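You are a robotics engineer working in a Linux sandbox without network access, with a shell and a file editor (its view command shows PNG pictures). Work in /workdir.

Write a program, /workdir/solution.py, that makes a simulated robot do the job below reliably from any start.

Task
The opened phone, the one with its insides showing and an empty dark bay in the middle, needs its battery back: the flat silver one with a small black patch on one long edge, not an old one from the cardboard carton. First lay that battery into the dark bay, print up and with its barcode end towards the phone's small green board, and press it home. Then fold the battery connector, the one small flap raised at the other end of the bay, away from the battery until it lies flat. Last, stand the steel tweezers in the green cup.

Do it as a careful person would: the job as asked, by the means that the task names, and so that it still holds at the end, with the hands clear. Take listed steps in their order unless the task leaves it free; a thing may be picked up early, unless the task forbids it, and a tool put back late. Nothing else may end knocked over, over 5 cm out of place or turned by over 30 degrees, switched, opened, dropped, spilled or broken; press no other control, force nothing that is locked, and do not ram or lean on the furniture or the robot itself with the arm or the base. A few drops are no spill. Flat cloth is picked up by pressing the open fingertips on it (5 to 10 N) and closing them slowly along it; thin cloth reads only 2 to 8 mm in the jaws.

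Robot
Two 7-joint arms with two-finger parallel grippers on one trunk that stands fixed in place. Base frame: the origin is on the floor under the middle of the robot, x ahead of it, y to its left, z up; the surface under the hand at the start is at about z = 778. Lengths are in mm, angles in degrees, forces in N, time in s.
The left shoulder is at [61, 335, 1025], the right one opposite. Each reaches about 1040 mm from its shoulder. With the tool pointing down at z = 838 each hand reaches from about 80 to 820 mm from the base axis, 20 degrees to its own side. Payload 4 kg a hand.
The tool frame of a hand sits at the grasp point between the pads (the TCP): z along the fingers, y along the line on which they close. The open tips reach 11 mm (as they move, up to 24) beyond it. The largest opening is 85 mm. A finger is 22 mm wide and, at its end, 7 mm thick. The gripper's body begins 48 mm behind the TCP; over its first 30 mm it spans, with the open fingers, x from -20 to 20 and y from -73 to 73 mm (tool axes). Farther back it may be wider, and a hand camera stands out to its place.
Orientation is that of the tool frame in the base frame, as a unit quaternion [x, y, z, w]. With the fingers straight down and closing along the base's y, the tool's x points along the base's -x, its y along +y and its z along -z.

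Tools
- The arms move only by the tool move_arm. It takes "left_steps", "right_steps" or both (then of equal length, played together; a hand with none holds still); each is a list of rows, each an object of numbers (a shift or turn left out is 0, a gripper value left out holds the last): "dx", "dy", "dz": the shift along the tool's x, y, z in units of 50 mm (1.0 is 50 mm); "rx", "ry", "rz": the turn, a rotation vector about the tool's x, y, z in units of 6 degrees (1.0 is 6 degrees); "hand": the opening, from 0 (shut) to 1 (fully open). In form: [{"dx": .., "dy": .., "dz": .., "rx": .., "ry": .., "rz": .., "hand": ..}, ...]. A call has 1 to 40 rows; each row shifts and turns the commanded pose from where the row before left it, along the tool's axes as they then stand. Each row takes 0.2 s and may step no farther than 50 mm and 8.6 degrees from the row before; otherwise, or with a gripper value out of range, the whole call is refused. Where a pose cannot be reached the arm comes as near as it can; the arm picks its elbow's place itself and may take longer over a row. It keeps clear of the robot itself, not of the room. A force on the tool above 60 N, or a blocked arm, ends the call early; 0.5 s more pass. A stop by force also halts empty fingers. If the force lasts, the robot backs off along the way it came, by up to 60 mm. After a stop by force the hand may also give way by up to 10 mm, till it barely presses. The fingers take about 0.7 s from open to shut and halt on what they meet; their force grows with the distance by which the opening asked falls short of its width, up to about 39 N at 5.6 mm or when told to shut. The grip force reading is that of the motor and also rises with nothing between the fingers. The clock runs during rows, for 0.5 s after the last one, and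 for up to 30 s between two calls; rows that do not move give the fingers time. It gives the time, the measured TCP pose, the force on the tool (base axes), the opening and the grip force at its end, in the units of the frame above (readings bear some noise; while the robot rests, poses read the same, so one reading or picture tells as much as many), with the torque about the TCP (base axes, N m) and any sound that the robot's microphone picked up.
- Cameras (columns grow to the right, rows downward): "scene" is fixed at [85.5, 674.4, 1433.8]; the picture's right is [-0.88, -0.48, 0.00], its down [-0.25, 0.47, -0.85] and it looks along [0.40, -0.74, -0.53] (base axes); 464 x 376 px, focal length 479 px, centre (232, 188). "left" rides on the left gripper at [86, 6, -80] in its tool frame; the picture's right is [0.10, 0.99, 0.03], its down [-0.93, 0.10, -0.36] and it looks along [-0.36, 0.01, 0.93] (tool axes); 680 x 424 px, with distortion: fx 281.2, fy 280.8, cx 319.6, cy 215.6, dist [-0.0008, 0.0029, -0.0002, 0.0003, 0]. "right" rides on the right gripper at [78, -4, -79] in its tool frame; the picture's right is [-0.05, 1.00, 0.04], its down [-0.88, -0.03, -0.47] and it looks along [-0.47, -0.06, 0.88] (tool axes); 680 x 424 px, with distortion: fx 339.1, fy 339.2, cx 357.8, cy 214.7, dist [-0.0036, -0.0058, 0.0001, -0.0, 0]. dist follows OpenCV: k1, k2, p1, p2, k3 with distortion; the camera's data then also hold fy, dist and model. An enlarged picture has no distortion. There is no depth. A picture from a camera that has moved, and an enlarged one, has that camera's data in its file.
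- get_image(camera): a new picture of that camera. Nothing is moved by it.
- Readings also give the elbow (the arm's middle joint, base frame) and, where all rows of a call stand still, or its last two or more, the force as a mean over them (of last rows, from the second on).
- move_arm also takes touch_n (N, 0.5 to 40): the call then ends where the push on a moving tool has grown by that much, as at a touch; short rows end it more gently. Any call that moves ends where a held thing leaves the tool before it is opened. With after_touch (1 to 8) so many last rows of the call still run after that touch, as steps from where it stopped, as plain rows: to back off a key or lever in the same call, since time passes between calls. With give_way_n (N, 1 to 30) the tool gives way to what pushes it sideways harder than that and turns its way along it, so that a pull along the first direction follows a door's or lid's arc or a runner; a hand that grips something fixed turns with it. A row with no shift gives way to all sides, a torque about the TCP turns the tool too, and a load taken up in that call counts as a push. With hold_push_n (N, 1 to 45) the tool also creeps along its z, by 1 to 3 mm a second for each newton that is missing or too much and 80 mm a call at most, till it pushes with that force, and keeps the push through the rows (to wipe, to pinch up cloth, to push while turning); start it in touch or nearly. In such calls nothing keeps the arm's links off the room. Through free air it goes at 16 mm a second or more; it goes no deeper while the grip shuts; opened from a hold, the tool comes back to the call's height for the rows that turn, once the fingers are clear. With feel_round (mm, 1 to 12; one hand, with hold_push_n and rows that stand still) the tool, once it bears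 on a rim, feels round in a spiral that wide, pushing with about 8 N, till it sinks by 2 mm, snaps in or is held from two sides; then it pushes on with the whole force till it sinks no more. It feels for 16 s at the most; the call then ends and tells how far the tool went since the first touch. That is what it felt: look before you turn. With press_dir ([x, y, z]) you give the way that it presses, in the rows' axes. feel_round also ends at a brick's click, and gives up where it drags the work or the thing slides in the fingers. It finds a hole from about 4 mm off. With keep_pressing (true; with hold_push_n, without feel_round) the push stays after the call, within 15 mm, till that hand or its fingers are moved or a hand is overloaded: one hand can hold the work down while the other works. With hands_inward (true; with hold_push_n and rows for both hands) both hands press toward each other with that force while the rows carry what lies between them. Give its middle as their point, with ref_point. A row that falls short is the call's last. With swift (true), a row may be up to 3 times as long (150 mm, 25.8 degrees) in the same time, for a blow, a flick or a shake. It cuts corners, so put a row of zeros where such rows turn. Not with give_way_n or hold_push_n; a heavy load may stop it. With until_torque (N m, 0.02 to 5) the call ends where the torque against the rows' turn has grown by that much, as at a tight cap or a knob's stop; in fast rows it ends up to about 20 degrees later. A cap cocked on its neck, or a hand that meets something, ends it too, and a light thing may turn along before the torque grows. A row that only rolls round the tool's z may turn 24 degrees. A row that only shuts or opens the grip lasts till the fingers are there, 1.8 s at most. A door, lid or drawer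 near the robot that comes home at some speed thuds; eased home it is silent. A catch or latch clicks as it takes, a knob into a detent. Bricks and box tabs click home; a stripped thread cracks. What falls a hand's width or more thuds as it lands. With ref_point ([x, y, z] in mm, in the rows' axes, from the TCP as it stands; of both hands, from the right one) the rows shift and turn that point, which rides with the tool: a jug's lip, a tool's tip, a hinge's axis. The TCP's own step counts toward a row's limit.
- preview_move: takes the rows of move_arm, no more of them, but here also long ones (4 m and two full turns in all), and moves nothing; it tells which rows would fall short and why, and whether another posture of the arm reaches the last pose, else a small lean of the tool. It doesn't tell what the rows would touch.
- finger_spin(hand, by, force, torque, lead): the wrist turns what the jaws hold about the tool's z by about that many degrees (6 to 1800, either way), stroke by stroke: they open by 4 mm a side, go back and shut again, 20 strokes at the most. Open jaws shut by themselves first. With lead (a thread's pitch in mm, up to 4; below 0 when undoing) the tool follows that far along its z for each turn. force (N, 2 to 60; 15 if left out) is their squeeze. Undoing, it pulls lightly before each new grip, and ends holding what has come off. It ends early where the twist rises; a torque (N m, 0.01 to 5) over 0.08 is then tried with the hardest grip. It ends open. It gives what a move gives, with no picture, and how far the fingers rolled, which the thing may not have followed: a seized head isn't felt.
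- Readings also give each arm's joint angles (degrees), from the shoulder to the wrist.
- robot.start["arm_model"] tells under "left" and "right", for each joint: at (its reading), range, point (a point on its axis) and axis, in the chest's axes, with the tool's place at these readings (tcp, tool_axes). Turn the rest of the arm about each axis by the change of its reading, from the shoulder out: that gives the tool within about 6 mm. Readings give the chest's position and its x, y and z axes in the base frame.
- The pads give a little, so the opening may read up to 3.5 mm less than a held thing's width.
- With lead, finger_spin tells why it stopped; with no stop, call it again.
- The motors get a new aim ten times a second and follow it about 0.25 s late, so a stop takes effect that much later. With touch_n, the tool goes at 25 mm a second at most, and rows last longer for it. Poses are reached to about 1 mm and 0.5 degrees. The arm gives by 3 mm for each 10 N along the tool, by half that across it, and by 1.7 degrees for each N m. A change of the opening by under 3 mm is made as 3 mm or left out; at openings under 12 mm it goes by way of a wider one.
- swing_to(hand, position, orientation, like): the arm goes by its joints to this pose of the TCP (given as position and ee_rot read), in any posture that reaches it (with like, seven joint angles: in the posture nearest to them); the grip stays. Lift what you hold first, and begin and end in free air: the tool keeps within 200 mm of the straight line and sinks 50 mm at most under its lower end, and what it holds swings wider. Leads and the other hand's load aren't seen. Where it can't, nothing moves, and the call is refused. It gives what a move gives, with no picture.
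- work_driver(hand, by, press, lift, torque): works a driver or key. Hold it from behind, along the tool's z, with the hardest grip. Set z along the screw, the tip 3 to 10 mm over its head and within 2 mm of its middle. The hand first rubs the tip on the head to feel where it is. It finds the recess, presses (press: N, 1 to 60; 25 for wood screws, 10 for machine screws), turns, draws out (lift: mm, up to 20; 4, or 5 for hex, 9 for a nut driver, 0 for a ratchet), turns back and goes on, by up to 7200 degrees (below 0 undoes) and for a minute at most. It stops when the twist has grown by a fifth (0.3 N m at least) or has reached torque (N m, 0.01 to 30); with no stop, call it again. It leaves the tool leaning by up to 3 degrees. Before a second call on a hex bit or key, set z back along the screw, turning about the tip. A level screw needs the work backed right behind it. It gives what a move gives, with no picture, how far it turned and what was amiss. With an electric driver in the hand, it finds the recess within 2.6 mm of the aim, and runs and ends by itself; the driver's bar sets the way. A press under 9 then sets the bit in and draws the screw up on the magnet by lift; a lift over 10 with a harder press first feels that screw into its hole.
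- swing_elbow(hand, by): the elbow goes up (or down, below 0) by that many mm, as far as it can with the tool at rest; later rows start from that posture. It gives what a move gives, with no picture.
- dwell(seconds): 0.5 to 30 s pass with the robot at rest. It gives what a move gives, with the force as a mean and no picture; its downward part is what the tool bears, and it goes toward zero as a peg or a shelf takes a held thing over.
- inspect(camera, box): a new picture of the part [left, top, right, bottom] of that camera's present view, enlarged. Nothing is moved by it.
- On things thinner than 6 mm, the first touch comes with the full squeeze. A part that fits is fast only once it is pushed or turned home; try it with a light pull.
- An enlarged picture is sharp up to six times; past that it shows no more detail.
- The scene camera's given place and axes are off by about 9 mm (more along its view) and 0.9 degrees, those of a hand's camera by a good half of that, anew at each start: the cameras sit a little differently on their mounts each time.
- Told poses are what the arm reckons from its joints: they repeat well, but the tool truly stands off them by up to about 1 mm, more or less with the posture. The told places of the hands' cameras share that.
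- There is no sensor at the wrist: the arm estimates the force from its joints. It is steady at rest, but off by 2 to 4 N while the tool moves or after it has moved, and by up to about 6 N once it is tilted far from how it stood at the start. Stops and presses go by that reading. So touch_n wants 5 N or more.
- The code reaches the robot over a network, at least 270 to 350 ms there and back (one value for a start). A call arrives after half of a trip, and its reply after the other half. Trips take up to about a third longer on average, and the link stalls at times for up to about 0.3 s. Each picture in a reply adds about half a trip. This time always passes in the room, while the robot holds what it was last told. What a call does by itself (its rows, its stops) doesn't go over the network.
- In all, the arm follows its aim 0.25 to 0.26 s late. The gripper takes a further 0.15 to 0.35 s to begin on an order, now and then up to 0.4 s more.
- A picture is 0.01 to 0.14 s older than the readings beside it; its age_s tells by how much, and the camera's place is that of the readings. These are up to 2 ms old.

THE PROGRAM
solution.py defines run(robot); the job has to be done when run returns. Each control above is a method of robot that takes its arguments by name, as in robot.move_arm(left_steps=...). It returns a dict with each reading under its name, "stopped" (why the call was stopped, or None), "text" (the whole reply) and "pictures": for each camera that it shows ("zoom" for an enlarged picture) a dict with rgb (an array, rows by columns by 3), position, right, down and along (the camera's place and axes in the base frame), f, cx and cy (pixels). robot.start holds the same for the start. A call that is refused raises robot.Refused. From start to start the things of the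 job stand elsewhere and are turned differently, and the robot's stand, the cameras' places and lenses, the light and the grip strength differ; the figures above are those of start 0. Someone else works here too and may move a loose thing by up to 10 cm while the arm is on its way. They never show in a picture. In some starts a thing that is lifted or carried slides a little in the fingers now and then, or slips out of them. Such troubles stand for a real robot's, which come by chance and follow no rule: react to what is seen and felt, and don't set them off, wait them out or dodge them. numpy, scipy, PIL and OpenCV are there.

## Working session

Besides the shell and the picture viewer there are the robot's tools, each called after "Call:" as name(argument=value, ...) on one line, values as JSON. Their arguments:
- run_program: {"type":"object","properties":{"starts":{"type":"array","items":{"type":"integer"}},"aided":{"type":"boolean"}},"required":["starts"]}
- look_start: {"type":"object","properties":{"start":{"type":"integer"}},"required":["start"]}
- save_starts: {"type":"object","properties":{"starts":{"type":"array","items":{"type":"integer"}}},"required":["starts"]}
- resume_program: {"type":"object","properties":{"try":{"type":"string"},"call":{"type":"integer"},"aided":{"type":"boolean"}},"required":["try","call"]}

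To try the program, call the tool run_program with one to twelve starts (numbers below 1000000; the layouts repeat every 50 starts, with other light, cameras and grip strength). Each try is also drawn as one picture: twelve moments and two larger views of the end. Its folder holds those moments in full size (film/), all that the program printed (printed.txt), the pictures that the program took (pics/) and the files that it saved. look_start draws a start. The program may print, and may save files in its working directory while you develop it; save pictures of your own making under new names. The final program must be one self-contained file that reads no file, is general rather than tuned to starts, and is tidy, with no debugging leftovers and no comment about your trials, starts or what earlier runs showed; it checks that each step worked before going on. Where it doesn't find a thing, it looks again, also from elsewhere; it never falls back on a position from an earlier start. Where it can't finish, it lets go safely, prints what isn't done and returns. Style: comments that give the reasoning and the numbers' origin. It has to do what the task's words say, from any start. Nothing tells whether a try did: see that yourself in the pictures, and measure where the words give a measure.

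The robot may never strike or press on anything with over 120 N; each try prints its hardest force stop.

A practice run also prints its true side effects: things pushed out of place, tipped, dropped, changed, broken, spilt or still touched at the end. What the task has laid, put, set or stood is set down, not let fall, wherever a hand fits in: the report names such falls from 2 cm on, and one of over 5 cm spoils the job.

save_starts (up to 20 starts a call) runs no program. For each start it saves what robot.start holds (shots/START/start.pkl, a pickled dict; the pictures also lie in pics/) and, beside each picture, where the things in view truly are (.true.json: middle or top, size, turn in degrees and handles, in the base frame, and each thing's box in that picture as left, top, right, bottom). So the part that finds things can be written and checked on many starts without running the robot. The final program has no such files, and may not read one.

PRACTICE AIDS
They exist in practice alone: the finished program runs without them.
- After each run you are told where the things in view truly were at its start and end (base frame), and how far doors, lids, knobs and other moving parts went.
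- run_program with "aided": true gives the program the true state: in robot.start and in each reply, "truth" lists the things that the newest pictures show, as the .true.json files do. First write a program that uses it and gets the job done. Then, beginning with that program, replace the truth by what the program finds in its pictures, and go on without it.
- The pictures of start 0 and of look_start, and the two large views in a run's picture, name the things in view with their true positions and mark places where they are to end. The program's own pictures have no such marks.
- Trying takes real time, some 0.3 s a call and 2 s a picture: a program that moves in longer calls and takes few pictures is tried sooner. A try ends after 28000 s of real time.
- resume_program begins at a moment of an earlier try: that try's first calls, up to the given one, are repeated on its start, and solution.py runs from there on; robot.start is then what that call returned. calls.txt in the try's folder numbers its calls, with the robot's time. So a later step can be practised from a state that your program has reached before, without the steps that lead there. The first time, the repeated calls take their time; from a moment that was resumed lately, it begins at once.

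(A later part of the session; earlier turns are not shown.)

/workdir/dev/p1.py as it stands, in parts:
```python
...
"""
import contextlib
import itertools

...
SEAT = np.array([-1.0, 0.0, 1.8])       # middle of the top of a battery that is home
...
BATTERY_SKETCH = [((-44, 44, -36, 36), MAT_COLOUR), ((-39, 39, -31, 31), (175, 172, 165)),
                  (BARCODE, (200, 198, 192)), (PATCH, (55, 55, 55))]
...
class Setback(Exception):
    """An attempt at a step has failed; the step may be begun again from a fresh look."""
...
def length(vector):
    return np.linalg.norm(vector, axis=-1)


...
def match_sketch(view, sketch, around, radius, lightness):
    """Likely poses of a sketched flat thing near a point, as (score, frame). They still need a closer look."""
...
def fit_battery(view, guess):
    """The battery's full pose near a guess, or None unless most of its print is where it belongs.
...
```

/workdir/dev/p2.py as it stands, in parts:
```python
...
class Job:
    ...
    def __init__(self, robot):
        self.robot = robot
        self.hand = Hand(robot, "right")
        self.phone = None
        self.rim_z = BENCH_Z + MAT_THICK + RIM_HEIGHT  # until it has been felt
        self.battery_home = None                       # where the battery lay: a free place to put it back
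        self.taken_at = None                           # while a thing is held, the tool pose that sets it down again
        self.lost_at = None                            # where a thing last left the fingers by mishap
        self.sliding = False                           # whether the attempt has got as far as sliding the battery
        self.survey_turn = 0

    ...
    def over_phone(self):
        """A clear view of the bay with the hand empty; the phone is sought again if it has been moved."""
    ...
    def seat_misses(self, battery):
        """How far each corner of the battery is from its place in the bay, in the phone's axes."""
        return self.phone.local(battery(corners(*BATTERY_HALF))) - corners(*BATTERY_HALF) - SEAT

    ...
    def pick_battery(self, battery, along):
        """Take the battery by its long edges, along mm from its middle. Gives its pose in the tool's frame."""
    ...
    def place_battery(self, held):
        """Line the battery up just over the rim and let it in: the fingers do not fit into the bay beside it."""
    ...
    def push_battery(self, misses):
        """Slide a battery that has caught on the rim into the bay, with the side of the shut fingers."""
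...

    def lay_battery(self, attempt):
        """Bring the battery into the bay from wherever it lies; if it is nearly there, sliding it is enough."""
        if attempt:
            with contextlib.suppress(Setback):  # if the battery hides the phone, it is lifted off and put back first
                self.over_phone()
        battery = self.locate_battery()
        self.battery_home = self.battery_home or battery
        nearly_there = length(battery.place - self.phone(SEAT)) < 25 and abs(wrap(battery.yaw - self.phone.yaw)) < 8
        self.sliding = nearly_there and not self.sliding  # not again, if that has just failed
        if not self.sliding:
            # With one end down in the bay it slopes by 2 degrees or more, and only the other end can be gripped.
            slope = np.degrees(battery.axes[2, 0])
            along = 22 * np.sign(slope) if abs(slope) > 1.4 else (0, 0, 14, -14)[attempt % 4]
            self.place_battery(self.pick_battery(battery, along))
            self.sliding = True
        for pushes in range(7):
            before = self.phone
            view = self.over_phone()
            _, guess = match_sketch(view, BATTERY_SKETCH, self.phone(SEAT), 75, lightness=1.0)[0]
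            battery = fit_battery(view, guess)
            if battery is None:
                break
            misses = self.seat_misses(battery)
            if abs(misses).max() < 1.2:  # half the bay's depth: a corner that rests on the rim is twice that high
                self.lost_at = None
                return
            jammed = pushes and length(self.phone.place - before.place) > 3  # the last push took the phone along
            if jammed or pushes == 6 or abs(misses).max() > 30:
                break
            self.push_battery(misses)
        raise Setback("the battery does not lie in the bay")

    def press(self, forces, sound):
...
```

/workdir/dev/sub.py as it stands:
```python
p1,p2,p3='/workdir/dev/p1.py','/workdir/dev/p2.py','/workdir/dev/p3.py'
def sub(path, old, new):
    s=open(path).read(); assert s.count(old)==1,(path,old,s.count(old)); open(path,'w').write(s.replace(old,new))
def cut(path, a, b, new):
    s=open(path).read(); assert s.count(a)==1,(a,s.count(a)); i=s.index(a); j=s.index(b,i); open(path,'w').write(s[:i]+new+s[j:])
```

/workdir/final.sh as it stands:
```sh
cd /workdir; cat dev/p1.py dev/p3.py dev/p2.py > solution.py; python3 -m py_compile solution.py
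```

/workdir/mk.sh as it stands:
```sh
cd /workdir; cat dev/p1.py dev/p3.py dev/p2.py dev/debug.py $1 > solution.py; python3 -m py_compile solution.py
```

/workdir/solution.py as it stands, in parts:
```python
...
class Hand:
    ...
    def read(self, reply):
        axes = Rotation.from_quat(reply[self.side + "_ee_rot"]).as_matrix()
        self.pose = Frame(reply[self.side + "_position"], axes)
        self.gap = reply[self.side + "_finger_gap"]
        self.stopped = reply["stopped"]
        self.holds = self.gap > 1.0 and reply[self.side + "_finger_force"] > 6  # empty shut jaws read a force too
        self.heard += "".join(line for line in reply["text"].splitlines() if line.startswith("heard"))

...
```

```bash
cd /workdir/dev; PYTHONPATH=. python3 - <<'E'
from sub import *
sub('p2.py','''            with contextlib.suppress(Setback):  # if the battery hides the phone, it is lifted off and put back first
                self.over_phone()
''','''            try:
                self.over_phone()
            except Setback:  # the battery may be hiding the phone's marks; then it has to be lifted off
                self.may_slide = False
''')
sub('p2.py','''        self.sliding = nearly_there and not self.sliding  # not again, if that has just failed
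        if not self.sliding:
            # With one end down in the bay it slopes by 2 degrees or more, and only the other end can be gripped.
            slope = np.degrees(battery.axes[2, 0])
            along = 22 * np.sign(slope) if abs(slope) > 1.4 else (0, 0, 14, -14)[attempt % 4]
            self.place_battery(self.pick_battery(battery, along))
            self.sliding = True
        for pushes in range(7):
            before = self.phone
            view = self.over_phone()
            _, guess = match_sketch(view, BATTERY_SKETCH, self.phone(SEAT), 75, lightness=1.0)[0]
            battery = fit_battery(view, guess)
            if battery is None:
                break
            misses = self.seat_misses(battery)
            if abs(misses).max() < 1.2:  # half the bay's depth: a corner that rests on the rim is twice that high
                self.lost_at = None
                return
            jammed = pushes and length(self.phone.place - before.place) > 3  # the last push took the phone along
            if jammed or pushes == 6 or abs(misses).max() > 30:
                break
            self.push_battery(misses)
        raise Setback("the battery does not lie in the bay")
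''','''        if not (nearly_there and self.may_slide):
            self.may_slide = True
            # With one end down in the bay it slopes by 2 degrees or more, and only the other end can be gripped.
            slope = np.degrees(battery.axes[2, 0])
            along = 22 * np.sign(slope) if abs(slope) > 1.4 else (0, 0, 14, -14)[attempt % 4]
            self.place_battery(self.pick_battery(battery, along))
        self.may_slide = False
        self.seat_battery()
        self.lost_at = None
''')
sub('p2.py','''    def lay_battery(self, attempt):
''','''    def seat_battery(self):
        """Make sure that the battery lies flat in the bay, pushing it up to six times if it does not."""
        for pushes in range(7):
            before = self.phone
            view = self.over_phone()
            _, guess = match_sketch(view, BATTERY_SKETCH, self.phone(SEAT), 75, lightness=1.0)[0]
            battery = fit_battery(view, guess)
            if battery is None:
                break
            misses = self.seat_misses(battery)
            if abs(misses).max() < 1.2:  # half the bay's depth: a corner that rests on the rim is twice that high
                return
            jammed = pushes and length(self.phone.place - before.place) > 3  # the last push took the phone along
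            if jammed or pushes == 6 or abs(misses).max() > 30:
                break
            self.push_battery(misses)
        raise Setback("the battery does not lie in the bay")

    def lay_battery(self, attempt):
''')
sub('p2.py','''        self.sliding = False                           # whether the attempt has got as far as sliding the battery
''','''        self.may_slide = True                          # sliding the battery is tried once between two lifts
''')
sub('p1.py','import contextlib\n','')
E
cd ..; bash mk.sh; grep -n "sliding\b" dev/p2.py | head; awk 'length>120' dev/p1.py dev/p2.py dev/p3.py; python3 -m pyflakes solution.py 2>&1 | head
```

```text
16:        self.may_slide = True                          # sliding the battery is tried once between two lifts
232:        # A long side that is clearly out goes first: sliding lengthwise, its corner would catch on a boss.
275:        """Bring the battery into the bay from wherever it lies; if it is nearly there, sliding it is enough."""
python3.13: No module named pyflakes
```

Call:
run_program(starts=[31,81,170,224,302,358,419,528])

```text
start 31: the program ran to its end; ended at 297 s after 164 calls; force stops 0; side effects: none; picture: runs/037_start31/film.png
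truly, at the start (base frame, mm): opened phone middle [407.0, 117.0, 782.0], turned -87.0 degrees; battery connector middle [428.0, 139.0, 791.0], turned to 88.0 degrees (shut 0.0, open 100.0); steel tweezers middle [461.0, -39.0, 784.0], turned 30.0 degrees; green cup middle [859.0, -82.0, 811.0], turned 130.0 degrees; taped camera module middle [373.0, 318.0, 896.0], turned 5.0 degrees; lens sticker strip middle [420.0, 325.0, 860.0], turned 5.0 degrees; green display box middle [469.0, 395.0, 889.0], turned -84.0 degrees; carded battery middle [453.0, 468.0, 941.0], turned -95.0 degrees; green display box middle [469.0, 396.0, 849.0], turned -85.0 degrees; blue sticker middle [325.0, 317.0, 866.0], turned 5.0 degrees; flux pen middle [533.0, 248.0, 791.0], turned 4.0 degrees; screen protector pack middle [489.0, 288.0, 790.0], turned -84.0 degrees; wooden-handled pry stick middle [519.0, 246.0, 783.0], turned 3.0 degrees; soldering iron middle [365.0, -230.0, 850.0], turned -168.0 degrees; protector sleeve middle [600.0, 281.0, 793.0], turned -83.0 degrees; board cover middle [501.0, 138.0, 782.0], turned -86.0 degrees
truly, at the end (base frame, mm): opened phone middle [407.0, 117.0, 782.0], turned -87.0 degrees; battery connector middle [428.0, 144.0, 784.0], turned to -0.0 degrees (shut 0.0, open 100.0); steel tweezers middle [874.0, -80.0, 837.0], turned -166.0 degrees; green cup middle [858.0, -82.0, 811.0], turned 131.0 degrees; carded battery middle [453.0, 468.0, 941.0], turned -95.0 degrees; thin tape roll middle [616.0, -70.0, 796.0], turned -85.0 degrees; glue tube middle [582.0, -195.0, 819.0], turned 21.0 degrees; black charger middle [580.0, -123.0, 789.0], turned 15.0 degrees; charging flex cable middle [587.0, -97.0, 783.0], turned -85.0 degrees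; ribbon cable middle [579.0, -32.0, 782.0], turned -88.0 degrees; pink screwdriver swivel cap middle [509.0, -106.0, 787.0], turned to 0.1 degrees (shut 0.0, open 360.0); green display box middle [469.0, 395.0, 889.0], turned -84.0 degrees; clear phone case middle [590.0, 22.0, 786.0], turned -86.0 degrees; phone middle frame middle [551.0, 64.0, 793.0], turned -87.0 degrees; lilac cable box middle [600.0, -200.0, 792.0], turned -85.0 degrees; rubber band middle [495.0, -68.0, 780.0], turned -85.0 degrees
truly, parts that move: battery connector turns from 0 (shut) to 100 (open) degrees: 88 at the start, -0 to 88 on the way, -0 at the end; grey screwdriver swivel cap turns from 0 (shut) to 360 (open) degrees: 0 at the start, 0 to 0 on the way, 0 at the end; steel tweezers leg turns from 0 (shut) to 5 (open) degrees: -0 at the start, -0 to 5.1 on the way, -0 at the end; display connector turns from 0 (shut) to 100 (open) degrees: -0 at the start, -0 to -0 on the way, -0 at the end; phone power key slides from 0 (shut) to 1 (open) mm: -0 at the start, -0 to -0 on the way, -0 at the end; phone volume key slides from 0 (shut) to 1 (open) mm: -0 at the start, -0 to -0 on the way, -0 at the end; pink screwdriver swivel cap turns from 0 (shut) to 360 (open) degrees: 0.1 at the start, 0.1 to 0.1 on the way, 0.1 at the end; sim tray catch slides from 0 (shut) to 1 (open) mm: -0 at the start, -0 to -0 on the way, -0 at the end
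setback: a move was cut short: stopped in row 12 (right hand): the held thing left the tool; the commanded pose is now the measured one
setback: a move was cut short: stopped in row 3 (right hand): the held thing left the tool; the commanded pose is now the measured one

start 81: the program ran to its end; ended at 202 s after 98 calls; force stops 0; side effects: none; picture: runs/037_start81/film.png
truly, at the start (base frame, mm): opened phone middle [407.0, 117.0, 782.0], turned -87.0 degrees; battery connector middle [428.0, 139.0, 791.0], turned to 88.0 degrees (shut 0.0, open 100.0); steel tweezers middle [461.0, -39.0, 784.0], turned 30.0 degrees; green cup middle [859.0, -82.0, 811.0], turned 130.0 degrees; taped camera module middle [373.0, 318.0, 896.0], turned 5.0 degrees; lens sticker strip middle [420.0, 325.0, 860.0], turned 5.0 degrees; soldering iron middle [365.0, -230.0, 850.0], turned -168.0 degrees; green display box middle [469.0, 395.0, 889.0], turned -84.0 degrees; carded battery middle [453.0, 468.0, 941.0], turned -95.0 degrees; green display box middle [469.0, 396.0, 849.0], turned -85.0 degrees; blue sticker middle [325.0, 317.0, 866.0], turned 5.0 degrees; flux pen middle [533.0, 248.0, 791.0], turned 4.0 degrees; screen protector pack middle [489.0, 288.0, 790.0], turned -84.0 degrees; wooden-handled pry stick middle [519.0, 246.0, 783.0], turned 3.0 degrees; flat black brush middle [470.0, -172.0, 790.0], turned 26.0 degrees; old battery middle [459.0, -265.0, 805.0], turned 5.0 degrees
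truly, at the end (base frame, mm): opened phone middle [407.0, 118.0, 782.0], turned -87.0 degrees; battery connector middle [428.0, 145.0, 784.0], turned to -0.0 degrees (shut 0.0, open 100.0); steel tweezers middle [873.0, -79.0, 837.0], turned -163.0 degrees; green cup middle [858.0, -81.0, 811.0], turned 130.0 degrees; carded battery middle [453.0, 468.0, 941.0], turned -95.0 degrees; thin tape roll middle [616.0, -70.0, 796.0], turned -85.0 degrees; glue tube middle [582.0, -195.0, 819.0], turned 21.0 degrees; black charger middle [580.0, -123.0, 789.0], turned 15.0 degrees; charging flex cable middle [587.0, -97.0, 783.0], turned -85.0 degrees; ribbon cable middle [579.0, -32.0, 782.0], turned -88.0 degrees; pink screwdriver swivel cap middle [509.0, -106.0, 787.0], turned to 0.1 degrees (shut 0.0, open 360.0); green display box middle [469.0, 395.0, 889.0], turned -84.0 degrees; clear phone case middle [590.0, 22.0, 786.0], turned -86.0 degrees; phone middle frame middle [551.0, 63.0, 793.0], turned -86.0 degrees; lilac cable box middle [600.0, -200.0, 792.0], turned -85.0 degrees; rubber band middle [495.0, -68.0, 780.0], turned -85.0 degrees
truly, parts that move: battery connector turns from 0 (shut) to 100 (open) degrees: 88 at the start, -0 to 88 on the way, -0 at the end; steel tweezers leg turns from 0 (shut) to 5 (open) degrees: -0 at the start, -0 to 5.1 on the way, -0 at the end; display connector turns from 0 (shut) to 100 (open) degrees: -0 at the start, -0 to -0 on the way, -0 at the end; grey screwdriver swivel cap turns from 0 (shut) to 360 (open) degrees: 0 at the start, 0 to 0 on the way, 0 at the end; phone power key slides from 0 (shut) to 1 (open) mm: -0 at the start, -0 to -0 on the way, -0 at the end; phone volume key slides from 0 (shut) to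 1 (open) mm: -0 at the start, -0 to -0 on the way, -0 at the end; pink screwdriver swivel cap turns from 0 (shut) to 360 (open) degrees: 0.1 at the start, 0.1 to 0.1 on the way, 0.1 at the end

start 170: the program ran to its end; ended at 220 s after 119 calls; force stops 0; side effects: none; picture: runs/037_start170/film.png
truly, at the start (base frame, mm): opened phone middle [451.0, 85.0, 781.0], turned -89.0 degrees; battery connector middle [472.0, 106.0, 789.0], turned to 87.9 degrees (shut 0.0, open 100.0); steel tweezers middle [500.0, -80.0, 782.0], turned 23.0 degrees; green cup middle [938.0, 27.0, 810.0], turned 28.0 degrees; taped camera module middle [423.0, 287.0, 894.0], turned 3.0 degrees; blue sticker middle [375.0, 287.0, 864.0], turned 3.0 degrees; lens sticker strip middle [471.0, 292.0, 858.0], turned 3.0 degrees; carded battery middle [501.0, 414.0, 939.0], turned -90.0 degrees; green display box middle [522.0, 361.0, 888.0], turned -86.0 degrees; soldering iron middle [397.0, -260.0, 848.0], turned -170.0 degrees; grey precision screwdriver middle [461.0, -127.0, 786.0], turned -168.0 degrees; grey screwdriver swivel cap middle [514.0, -115.0, 787.0], turned to 0.0 degrees (shut 0.0, open 360.0); pink precision screwdriver middle [488.0, -144.0, 785.0], turned -177.0 degrees; pry card middle [425.0, 189.0, 778.0], turned -7.0 degrees; steel tweezers leg middle [501.0, -87.0, 782.0], turned to -0.0 degrees (shut 0.0, open 5.0); green display box middle [522.0, 361.0, 848.0], turned -87.0 degrees
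truly, at the end (base frame, mm): opened phone middle [451.0, 85.0, 781.0], turned -89.0 degrees; steel tweezers middle [952.0, 29.0, 835.0], turned -159.0 degrees; green cup middle [937.0, 26.0, 810.0], turned 28.0 degrees; carded battery middle [501.0, 414.0, 939.0], turned -90.0 degrees; thin tape roll middle [653.0, -109.0, 794.0], turned -87.0 degrees; phone middle frame middle [592.0, 27.0, 791.0], turned -89.0 degrees; ribbon cable middle [618.0, -70.0, 780.0], turned -90.0 degrees; clear phone case middle [630.0, -16.0, 785.0], turned -88.0 degrees; charging flex cable middle [623.0, -135.0, 781.0], turned -87.0 degrees; black charger middle [615.0, -160.0, 788.0], turned 13.0 degrees; pink screwdriver swivel cap middle [545.0, -141.0, 785.0], turned to 0.1 degrees (shut 0.0, open 360.0); grey screwdriver swivel cap middle [514.0, -115.0, 787.0], turned to 0.0 degrees (shut 0.0, open 360.0); rubber band middle [533.0, -104.0, 779.0], turned -87.0 degrees; glue tube middle [615.0, -233.0, 815.0], turned 19.0 degrees; metal spudger middle [510.0, -135.0, 779.0], turned -168.0 degrees; pink precision screwdriver middle [488.0, -144.0, 785.0], turned -177.0 degrees
truly, parts that move: battery connector turns from 0 (shut) to 100 (open) degrees: 87.9 at the start, -0 to 87.9 on the way, -0 at the end; grey screwdriver swivel cap turns from 0 (shut) to 360 (open) degrees: 0 at the start, 0 to 0 on the way, 0 at the end; steel tweezers leg turns from 0 (shut) to 5 (open) degrees: -0 at the start, -0 to 5.1 on the way, -0 at the end; phone volume key slides from 0 (shut) to 1 (open) mm: -0 at the start, -0 to -0 on the way, -0 at the end; pink screwdriver swivel cap turns from 0 (shut) to 360 (open) degrees: 0.1 at the start, 0.1 to 0.1 on the way, 0.1 at the end;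 phone power key slides from 0 (shut) to 1 (open) mm: -0 at the start, -0 to -0 on the way, -0 at the end; display connector turns from 0 (shut) to 100 (open) degrees: -0 at the start, -0 to -0 on the way, -0 at the end

start 224: the program ran to its end; ended at 207 s after 104 calls; force stops 0; side effects: none; picture: runs/037_start224/film.png
truly, at the start (base frame, mm): opened phone middle [431.0, 77.0, 785.0], turned -88.0 degrees; battery connector middle [452.0, 98.0, 793.0], turned to 92.1 degrees (shut 0.0, open 100.0); steel tweezers middle [472.0, -87.0, 786.0], turned 25.0 degrees; green cup middle [901.0, -233.0, 814.0], turned 16.0 degrees; soldering iron middle [380.0, -269.0, 853.0], turned -170.0 degrees; taped camera module middle [402.0, 278.0, 899.0], turned 4.0 degrees; blue sticker middle [354.0, 279.0, 868.0], turned 4.0 degrees; carded battery middle [496.0, 408.0, 944.0], turned -126.0 degrees; lens sticker strip middle [450.0, 284.0, 862.0], turned 4.0 degrees; soldering iron stand middle [415.0, -262.0, 819.0], turned -88.0 degrees; flat black brush middle [486.0, -214.0, 792.0], turned 25.0 degrees; cleaning toothbrush middle [463.0, -177.0, 791.0], turned 2.0 degrees; old battery middle [473.0, -306.0, 808.0], turned 4.0 degrees; grey precision screwdriver middle [443.0, -135.0, 790.0], turned -167.0 degrees; green display box middle [500.0, 353.0, 895.0], turned -86.0 degrees; scrap circuit board middle [444.0, -224.0, 783.0], turned -87.0 degrees
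truly, at the end (base frame, mm): opened phone middle [431.0, 77.0, 785.0], turned -89.0 degrees; steel tweezers middle [917.0, -235.0, 840.0], turned -175.0 degrees; green cup middle [902.0, -233.0, 814.0], turned 17.0 degrees; carded battery middle [496.0, 408.0, 944.0], turned -126.0 degrees; thin tape roll middle [635.0, -116.0, 798.0], turned -87.0 degrees; phone middle frame middle [574.0, 19.0, 796.0], turned -88.0 degrees; ribbon cable middle [599.0, -77.0, 785.0], turned -89.0 degrees; clear phone case middle [611.0, -23.0, 789.0], turned -87.0 degrees; charging flex cable middle [605.0, -142.0, 785.0], turned -86.0 degrees; black charger middle [597.0, -167.0, 792.0], turned 14.0 degrees; pink screwdriver swivel cap middle [527.0, -149.0, 789.0], turned to 0.1 degrees (shut 0.0, open 360.0); rubber band middle [515.0, -111.0, 783.0], turned -86.0 degrees; grey screwdriver swivel cap middle [496.0, -123.0, 791.0], turned to 0.0 degrees (shut 0.0, open 360.0); glue tube middle [599.0, -240.0, 821.0], turned 20.0 degrees; sim tray middle [531.0, 38.0, 785.0], turned -71.0 degrees; metal spudger middle [492.0, -142.0, 783.0], turned -168.0 degrees
truly, parts that move: battery connector turns from 0 (shut) to 100 (open) degrees: 92.1 at the start, -0 to 92.1 on the way, -0 at the end; phone power key slides from 0 (shut) to 1 (open) mm: -0 at the start, -0 to -0 on the way, -0 at the end; display connector turns from 0 (shut) to 100 (open) degrees: -0 at the start, -0 to -0 on the way, -0 at the end; phone volume key slides from 0 (shut) to 1 (open) mm: -0 at the start, -0 to -0 on the way, -0 at the end; steel tweezers leg turns from 0 (shut) to 5 (open) degrees: -0 at the start, -0 to 5.1 on the way, -0 at the end; grey screwdriver swivel cap turns from 0 (shut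) to 360 (open) degrees: 0 at the start, 0 to 0 on the way, 0 at the end; pink screwdriver swivel cap turns from 0 (shut) to 360 (open) degrees: 0.1 at the start, 0.1 to 0.1 on the way, 0.1 at the end

start 302: the program ran to its end; ended at 314 s after 179 calls; force stops 0; side effects: none; picture: runs/037_start302/film.png
truly, at the start (base frame, mm): opened phone middle [481.0, 73.0, 793.0], turned -95.0 degrees; battery connector middle [505.0, 91.0, 801.0], turned to 90.4 degrees (shut 0.0, open 100.0); steel tweezers middle [504.0, -92.0, 794.0], turned 24.0 degrees; green cup middle [893.0, -180.0, 822.0], turned 105.0 degrees; soldering iron middle [390.0, -265.0, 860.0], turned -177.0 degrees; taped camera module middle [477.0, 276.0, 906.0], turned -3.0 degrees; blue sticker middle [429.0, 282.0, 876.0], turned -3.0 degrees; lens sticker strip middle [525.0, 276.0, 870.0], turned -3.0 degrees; soldering iron stand middle [425.0, -262.0, 827.0], turned -95.0 degrees; old battery middle [477.0, -313.0, 815.0], turned -3.0 degrees; old battery middle [479.0, -318.0, 815.0], turned -3.0 degrees; green display box middle [583.0, 338.0, 898.0], turned -93.0 degrees; old battery middle [481.0, -324.0, 815.0], turned -3.0 degrees; old battery middle [476.0, -329.0, 815.0], turned -3.0 degrees; flat black brush middle [501.0, -223.0, 800.0], turned 18.0 degrees; shield cover middle [403.0, -233.0, 787.0], turned -93.0 degrees
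truly, at the end (base frame, mm): opened phone middle [482.0, 73.0, 793.0], turned -95.0 degrees; steel tweezers middle [909.0, -183.0, 847.0], turned -174.0 degrees; green cup middle [893.0, -180.0, 822.0], turned 105.0 degrees; phone middle frame middle [617.0, -2.0, 804.0], turned -95.0 degrees; ribbon cable middle [630.0, -100.0, 792.0], turned -96.0 degrees; clear phone case middle [649.0, -48.0, 797.0], turned -94.0 degrees; thin tape roll middle [671.0, -131.0, 801.0], turned -121.0 degrees; carded battery middle [572.0, 412.0, 951.0], turned -75.0 degrees; grey screwdriver swivel cap middle [522.0, -134.0, 799.0], turned to 0.0 degrees (shut 0.0, open 360.0); rubber band middle [542.0, -124.0, 791.0], turned -93.0 degrees; pink screwdriver swivel cap middle [550.0, -163.0, 797.0], turned to 0.2 degrees (shut 0.0, open 360.0); sim tray middle [576.0, 22.0, 792.0], turned -78.0 degrees; charging flex cable middle [628.0, -166.0, 793.0], turned -93.0 degrees; silicone repair mat middle [558.0, 0.0, 789.0], turned -93.0 degrees; black charger middle [617.0, -190.0, 799.0], turned 7.0 degrees; phone back cover middle [579.0, 33.0, 791.0], turned -95.0 degrees
truly, parts that move: battery connector turns from 0 (shut) to 100 (open) degrees: 90.4 at the start, -0 to 90.4 on the way, -0 at the end; phone power key slides from 0 (shut) to 1 (open) mm: -0 at the start, -0 to -0 on the way, -0 at the end; display connector turns from 0 (shut) to 100 (open) degrees: -0 at the start, -0 to -0 on the way, -0 at the end; phone volume key slides from 0 (shut) to 1 (open) mm: -0 at the start, -0 to -0 on the way, -0 at the end; steel tweezers leg turns from 0 (shut) to 5 (open) degrees: -0 at the start, -0 to 5.1 on the way, -0 at the end; grey screwdriver swivel cap turns from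 0 (shut) to 360 (open) degrees: 0 at the start, 0 to 0 on the way, 0 at the end; pink screwdriver swivel cap turns from 0 (shut) to 360 (open) degrees: 0.2 at the start, 0.2 to 0.2 on the way, 0.2 at the end; sim tray catch slides from 0 (shut) to 1 (open) mm: -0 at the start, -0 to -0 on the way, -0 at the end
setback: a move was cut short: stopped in row 23 (right hand): the held thing left the tool; the commanded pose is now the measured one
setback: the phone is no longer where it was
setback: the opened phone was not found

start 358: the program ran to its end; ended at 216 s after 124 calls; force stops 0; side effects: none; picture: runs/037_start358/film.png
truly, at the start (base frame, mm): opened phone middle [426.0, 99.0, 791.0], turned -85.0 degrees; battery connector middle [446.0, 121.0, 800.0], turned to 92.2 degrees (shut 0.0, open 100.0); steel tweezers middle [485.0, -67.0, 793.0], turned 25.0 degrees; green cup middle [954.0, -63.0, 821.0], turned 167.0 degrees; taped camera module middle [386.0, 298.0, 905.0], turned 7.0 degrees; lens sticker strip middle [433.0, 307.0, 869.0], turned 7.0 degrees; blue sticker middle [338.0, 296.0, 875.0], turned 7.0 degrees; soldering iron middle [396.0, -249.0, 859.0], turned -166.0 degrees; carded battery middle [463.0, 430.0, 950.0], turned -37.0 degrees; green display box middle [479.0, 378.0, 899.0], turned -83.0 degrees; grey precision screwdriver middle [451.0, -112.0, 797.0], turned -164.0 degrees; grey screwdriver swivel cap middle [502.0, -97.0, 798.0], turned to 0.0 degrees (shut 0.0, open 360.0); pink precision screwdriver middle [478.0, -127.0, 796.0], turned -173.0 degrees; cleaning toothbrush middle [473.0, -153.0, 797.0], turned 6.0 degrees; steel tweezers leg middle [487.0, -73.0, 793.0], turned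 to -0.0 degrees (shut 0.0, open 5.0); metal spudger middle [500.0, -116.0, 790.0], turned -164.0 degrees
truly, at the end (base frame, mm): opened phone middle [426.0, 99.0, 791.0], turned -85.0 degrees; steel tweezers middle [969.0, -62.0, 846.0], turned -161.0 degrees; green cup middle [953.0, -63.0, 821.0], turned 166.0 degrees; carded battery middle [463.0, 430.0, 950.0], turned -37.0 degrees; thin tape roll middle [641.0, -82.0, 805.0], turned -83.0 degrees; ribbon cable middle [603.0, -45.0, 791.0], turned -86.0 degrees; black charger middle [607.0, -135.0, 798.0], turned 17.0 degrees; glue tube middle [611.0, -208.0, 828.0], turned 23.0 degrees; charging flex cable middle [613.0, -109.0, 792.0], turned -83.0 degrees; pink screwdriver swivel cap middle [536.0, -121.0, 796.0], turned to 0.2 degrees (shut 0.0, open 360.0); phone middle frame middle [572.0, 49.0, 802.0], turned -85.0 degrees; clear phone case middle [612.0, 10.0, 796.0], turned -84.0 degrees; grey screwdriver swivel cap middle [503.0, -100.0, 798.0], turned to -18.7 degrees (shut 0.0, open 360.0); green display box middle [479.0, 378.0, 899.0], turned -83.0 degrees; rubber band middle [521.0, -84.0, 790.0], turned -83.0 degrees; metal spudger middle [500.0, -116.0, 790.0], turned -164.0 degrees
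truly, parts that move: battery connector turns from 0 (shut) to 100 (open) degrees: 92.2 at the start, -0 to 92.2 on the way, -0 at the end; grey screwdriver swivel cap turns from 0 (shut) to 360 (open) degrees: 0 at the start, -18.7 to 0 on the way, -18.7 at the end; steel tweezers leg turns from 0 (shut) to 5 (open) degrees: -0 at the start, -0 to 5.1 on the way, -0 at the end; phone power key slides from 0 (shut) to 1 (open) mm: -0 at the start, -0 to -0 on the way, -0 at the end; display connector turns from 0 (shut) to 100 (open) degrees: -0 at the start, -0 to -0 on the way, -0 at the end; phone volume key slides from 0 (shut) to 1 (open) mm: -0 at the start, -0 to -0 on the way, -0 at the end; pink screwdriver swivel cap turns from 0 (shut) to 360 (open) degrees: 0.2 at the start, 0.2 to 0.2 on the way, 0.2 at the end

start 419: the program ran to its end; ended at 311 s after 174 calls; force stops 0; side effects: none; picture: runs/037_start419/film.png
truly, at the start (base frame, mm): opened phone middle [440.0, 117.0, 783.0], turned -93.0 degrees; steel tweezers middle [471.0, -55.0, 784.0], turned 13.0 degrees; green cup middle [842.0, 30.0, 812.0], turned -36.0 degrees; taped camera module middle [425.0, 319.0, 897.0], turned -1.0 degrees; blue sticker middle [377.0, 323.0, 866.0], turned -1.0 degrees; lens sticker strip middle [473.0, 322.0, 860.0], turned -1.0 degrees; green display box middle [528.0, 387.0, 890.0], turned -90.0 degrees; carded battery middle [520.0, 456.0, 942.0], turned -113.0 degrees; soldering iron middle [365.0, -225.0, 851.0], turned -174.0 degrees; green display box middle [529.0, 388.0, 850.0], turned -90.0 degrees; pry card middle [421.0, 222.0, 780.0], turned -11.0 degrees; phone volume key middle [404.0, 163.0, 784.0],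 slid to -0.0 (shut 0.0, open 1.0); main board middle [442.0, 166.0, 784.0], turned -91.0 degrees; display connector middle [433.0, 143.0, 785.0], turned to -0.0 degrees (shut 0.0, open 100.0); grey precision screwdriver middle [437.0, -95.0, 788.0], turned -171.0 degrees; screen protector pack middle [538.0, 279.0, 790.0], turned -89.0 degrees
truly, at the end (base frame, mm): opened phone middle [440.0, 117.0, 783.0], turned -92.0 degrees; battery connector middle [463.0, 142.0, 785.0], turned to -0.0 degrees (shut 0.0, open 100.0); steel tweezers middle [857.0, 33.0, 838.0], turned -156.0 degrees; green cup middle [842.0, 29.0, 812.0], turned -36.0 degrees; carded battery middle [520.0, 456.0, 942.0], turned -113.0 degrees; thin tape roll middle [629.0, -90.0, 797.0], turned -91.0 degrees; ribbon cable middle [597.0, -49.0, 783.0], turned -94.0 degrees; black charger middle [589.0, -139.0, 790.0], turned 9.0 degrees; charging flex cable middle [598.0, -114.0, 784.0], turned -91.0 degrees; glue tube middle [584.0, -211.0, 818.0], turned 16.0 degrees; phone middle frame middle [578.0, 49.0, 794.0], turned -92.0 degrees; clear phone case middle [613.0, 4.0, 787.0], turned -92.0 degrees; pink screwdriver swivel cap middle [520.0, -115.0, 787.0], turned to 0.1 degrees (shut 0.0, open 360.0); grey screwdriver swivel cap middle [490.0, -87.0, 789.0], turned to 0.0 degrees (shut 0.0, open 360.0); rubber band middle [510.0, -77.0, 781.0], turned -91.0 degrees; taped camera module middle [425.0, 319.0, 897.0], turned -1.0 degrees
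truly, parts that move: phone volume key slides from 0 (shut) to 1 (open) mm: -0 at the start, -0 to -0 on the way, -0 at the end; display connector turns from 0 (shut) to 100 (open) degrees: -0 at the start, -0 to -0 on the way, -0 at the end; steel tweezers leg turns from 0 (shut) to 5 (open) degrees: -0 at the start, -0 to 5.1 on the way, -0 at the end; grey screwdriver swivel cap turns from 0 (shut) to 360 (open) degrees: 0 at the start, 0 to 0 on the way, 0 at the end; battery connector turns from 0 (shut) to 100 (open) degrees: 90.4 at the start, -0 to 90.4 on the way, -0 at the end; phone power key slides from 0 (shut) to 1 (open) mm: -0 at the start, -0 to -0 on the way, -0 at the end; pink screwdriver swivel cap turns from 0 (shut) to 360 (open) degrees: 0.1 at the start, 0.1 to 0.1 on the way, 0.1 at the end; sim tray catch slides from 0 (shut) to 1 (open) mm: -0 at the start, -0 to -0 on the way, -0 at the end
setback: a move was cut short: stopped in row 20 (right hand): the held thing left the tool; the commanded pose is now the measured one
setback: the phone is no longer where it was
setback: the opened phone was not found

start 528: the program ran to its end; ended at 223 s after 120 calls; force stops 0; side effects: none; picture: runs/037_start528/film.png
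truly, at the start (base frame, mm): opened phone middle [426.0, 106.0, 780.0], turned -92.0 degrees; battery connector middle [449.0, 127.0, 789.0], turned to 86.4 degrees (shut 0.0, open 100.0); steel tweezers middle [464.0, -56.0, 782.0], turned 23.0 degrees; green cup middle [924.0, -141.0, 809.0], turned 45.0 degrees; taped camera module middle [410.0, 309.0, 894.0], turned 0.0 degrees; soldering iron middle [354.0, -236.0, 848.0], turned -173.0 degrees; blue sticker middle [362.0, 312.0, 864.0], turned 0.0 degrees; lens sticker strip middle [458.0, 312.0, 858.0], turned 0.0 degrees; carded battery middle [511.0, 434.0, 939.0], turned -91.0 degrees; green display box middle [513.0, 377.0, 887.0], turned -89.0 degrees; flat black brush middle [463.0, -187.0, 788.0], turned 21.0 degrees; cleaning toothbrush middle [442.0, -149.0, 786.0], turned -1.0 degrees; old battery middle [444.0, -279.0, 803.0], turned 0.0 degrees; pink precision screwdriver middle [450.0, -125.0, 784.0], turned 180.0 degrees; grey precision screwdriver middle [425.0, -106.0, 786.0], turned -171.0 degrees; old battery middle [446.0, -284.0, 803.0], turned 0.0 degrees
truly, at the end (base frame, mm): opened phone middle [426.0, 107.0, 780.0], turned -92.0 degrees; steel tweezers middle [939.0, -140.0, 835.0], turned -170.0 degrees; green cup middle [923.0, -140.0, 809.0], turned 45.0 degrees; carded battery middle [511.0, 434.0, 939.0], turned -91.0 degrees; thin tape roll middle [636.0, -101.0, 789.0], turned -104.0 degrees; ribbon cable middle [585.0, -57.0, 780.0], turned -93.0 degrees; charging flex cable middle [586.0, -123.0, 781.0], turned -90.0 degrees; phone middle frame middle [565.0, 41.0, 791.0], turned -92.0 degrees; black charger middle [577.0, -148.0, 787.0], turned 10.0 degrees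; clear phone case middle [600.0, -4.0, 784.0], turned -91.0 degrees; glue tube middle [574.0, -220.0, 815.0], turned 16.0 degrees; pink screwdriver swivel cap middle [508.0, -125.0, 785.0], turned to 0.1 degrees (shut 0.0, open 360.0); rubber band middle [498.0, -86.0, 778.0], turned -90.0 degrees; grey screwdriver swivel cap middle [478.0, -97.0, 786.0], turned to 0.0 degrees (shut 0.0, open 360.0); taped camera module middle [410.0, 309.0, 894.0], turned 0.0 degrees; metal spudger middle [473.0, -116.0, 778.0], turned -171.0 degrees
truly, parts that move: battery connector turns from 0 (shut) to 100 (open) degrees: 86.4 at the start, -0 to 86.4 on the way, -0 at the end; display connector turns from 0 (shut) to 100 (open) degrees: -0 at the start, -0 to -0 on the way, -0 at the end; phone power key slides from 0 (shut) to 1 (open) mm: -0 at the start, -0 to -0 on the way, -0 at the end; steel tweezers leg turns from 0 (shut) to 5 (open) degrees: -0 at the start, -0 to 5.1 on the way, -0 at the end; phone volume key slides from 0 (shut) to 1 (open) mm: -0 at the start, -0 to -0 on the way, -0 at the end; grey screwdriver swivel cap turns from 0 (shut) to 360 (open) degrees: 0 at the start, 0 to 0 on the way, 0 at the end; pink screwdriver swivel cap turns from 0 (shut) to 360 (open) degrees: 0.1 at the start, 0.1 to 0.1 on the way, 0.1 at the end
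```

```bash
cd /workdir; ls runs/037_start358 | grep -v view; sed -n '/== pick_tweezers/,/= pick_tweezers \[/p' runs/037_start358/log.txt | cut -c1-210; grep -l "swivel cap" -r runs/*/*.txt | head -3
```

```text
calls.txt
film
film.png
log.txt
pics
printed.txt
solution.py
== pick_tweezers <431.40 -100.30 787.77 y27.50 t0.00> False {'along': 36}
#100 r t160 [493.9, -68.3, 897.5] F [-1.4, 1.1, 0.6] g 39.60 0.10 j [13 38 -30 86 21 61 159]
#101 r t162 [493.9, -68.0, 892.8] F [-1.4, 1.0, 0.9] g 39.60 0.10 j [13 39 -30 86 21 61 159]
match_tweezers view102 <431.40 -100.30 787.77 y27.50 t0.00> -> [(np.float32(0.9587812), <427.07 -98.14 787.77 y25.25 t0.00>)] (0.2s)
#103 r t166 [459.1, -83.0, 843.1] F [0.4, 1.7, -0.7] g 39.60 0.10 j [14 38 -27 98 22 49 154]
match_tweezers view104 <427.07 -98.14 787.77 y25.25 t0.00> -> [(np.float32(0.91772735), <426.99 -97.96 787.77 y25.00 t0.00>)] (0.1s)
#105 r t168 [458.6, -81.9, 831.5] F [0.1, 1.0, -1.2] g 11.70 0.00 j [15 40 -27 98 23 48 153]
#106 r t171 [459.2, -81.9, 812.6] F [-0.4, 0.6, 1.5] g 11.70 0.10 j [15 41 -26 99 24 45 152] stopped in row 10 (right hand): TOUCH's li
#107 r t172 [459.1, -81.8, 812.6] F [-0.5, 0.6, 1.0] g 11.70 0.00 j [15 41 -26 99 24 45 152] stopped in row 4 (right hand): TOUCH's lin
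#108 r t174 [459.3, -81.8, 813.5] F [-0.3, 0.6, 0.1] g 11.70 0.10 j [15 41 -26 99 24 45 152]
#109 r t175 [459.3, -81.8, 813.4] F [-0.3, 0.6, 0.0] g 3.30 40.30 j [15 41 -26 99 24 45 152]
#110 r t178 [459.4, -81.4, 897.6] F [0.5, 0.1, -0.3] g 3.30 41.30 j [12 34 -30 94 20 58 156]
= pick_tweezers [-94.9 0. 23.28]
runs/003_start0/printed.txt
runs/004_start0/printed.txt
```

View /workdir/runs/037_start358/film.png

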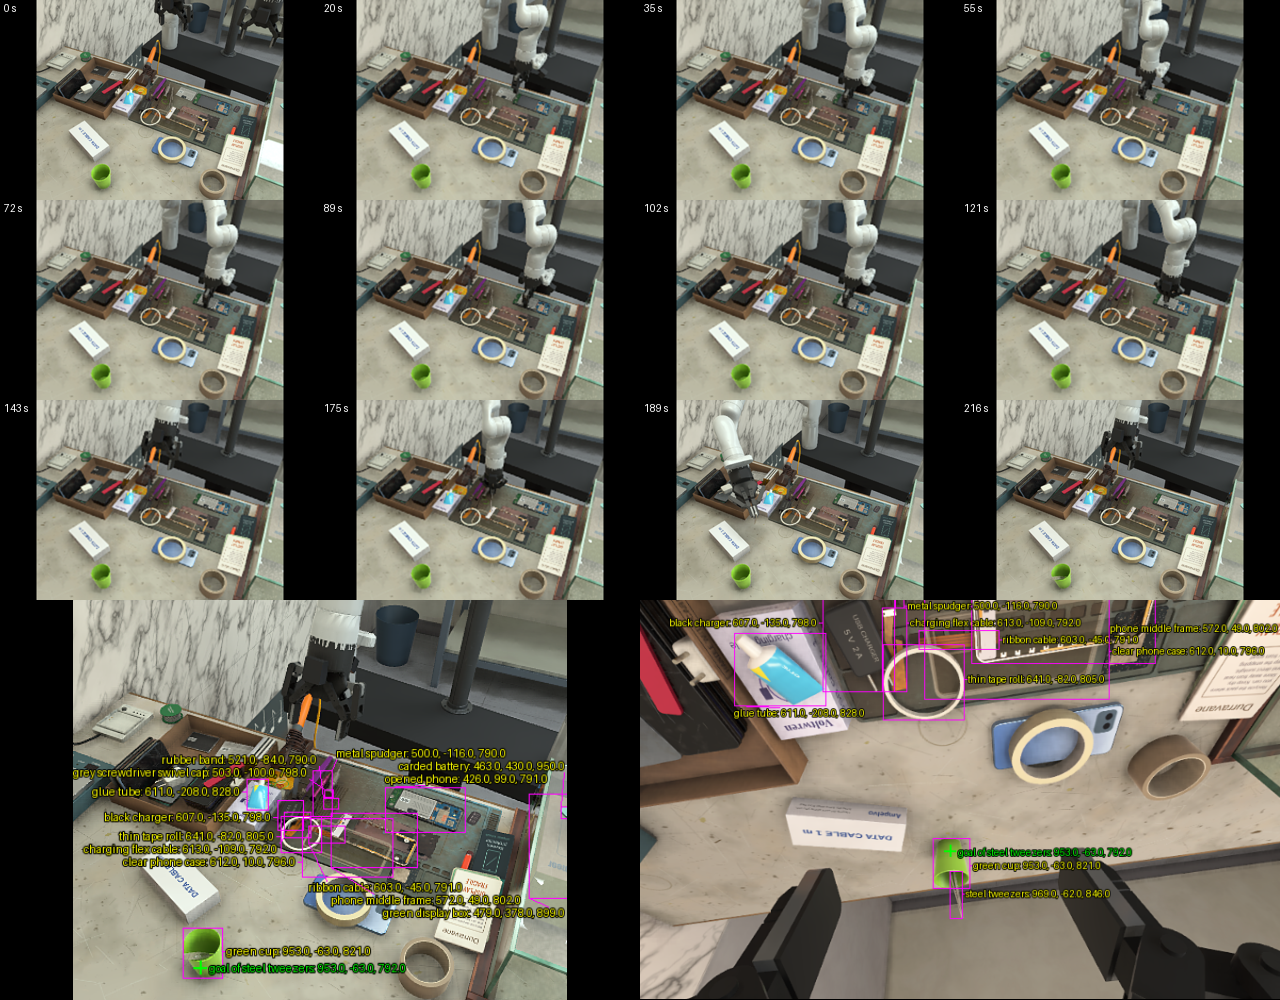

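```bash
cd /workdir; bash final.sh; cp solution.py dev/final_v3.py; awk 'length>120' solution.py; wc -l solution.py; grep -n -i "open(\|pickle\|truth\|trial\|debug\|print(" solution.py; grep -n -i "\bstart" solution.py; python3 - <<'E'
import ast,re
s=open('solution.py').read(); t=ast.parse(s)
names=[n.name for n in ast.walk(t) if isinstance(n,(ast.FunctionDef,ast.ClassDef))]+[x.id for n in t.body if isinstance(n,ast.Assign) for x in n.targets]+[a.asname or a.name for n in t.body if isinstance(n,(ast.Import,ast.ImportFrom)) for a in n.names]
print([n for n in names if len(re.findall(r'\b'+n+r'\b',s))<2])
E
```

```text
1107 solution.py
1106:            print(f"Not done: {'; '.join(name for name, _, _ in steps[index:])} ({reason}).")
514:        self.heard += "".join(line for line in reply["text"].splitlines() if line.startswith("heard"))
['run', '__call__', '__mul__']
```

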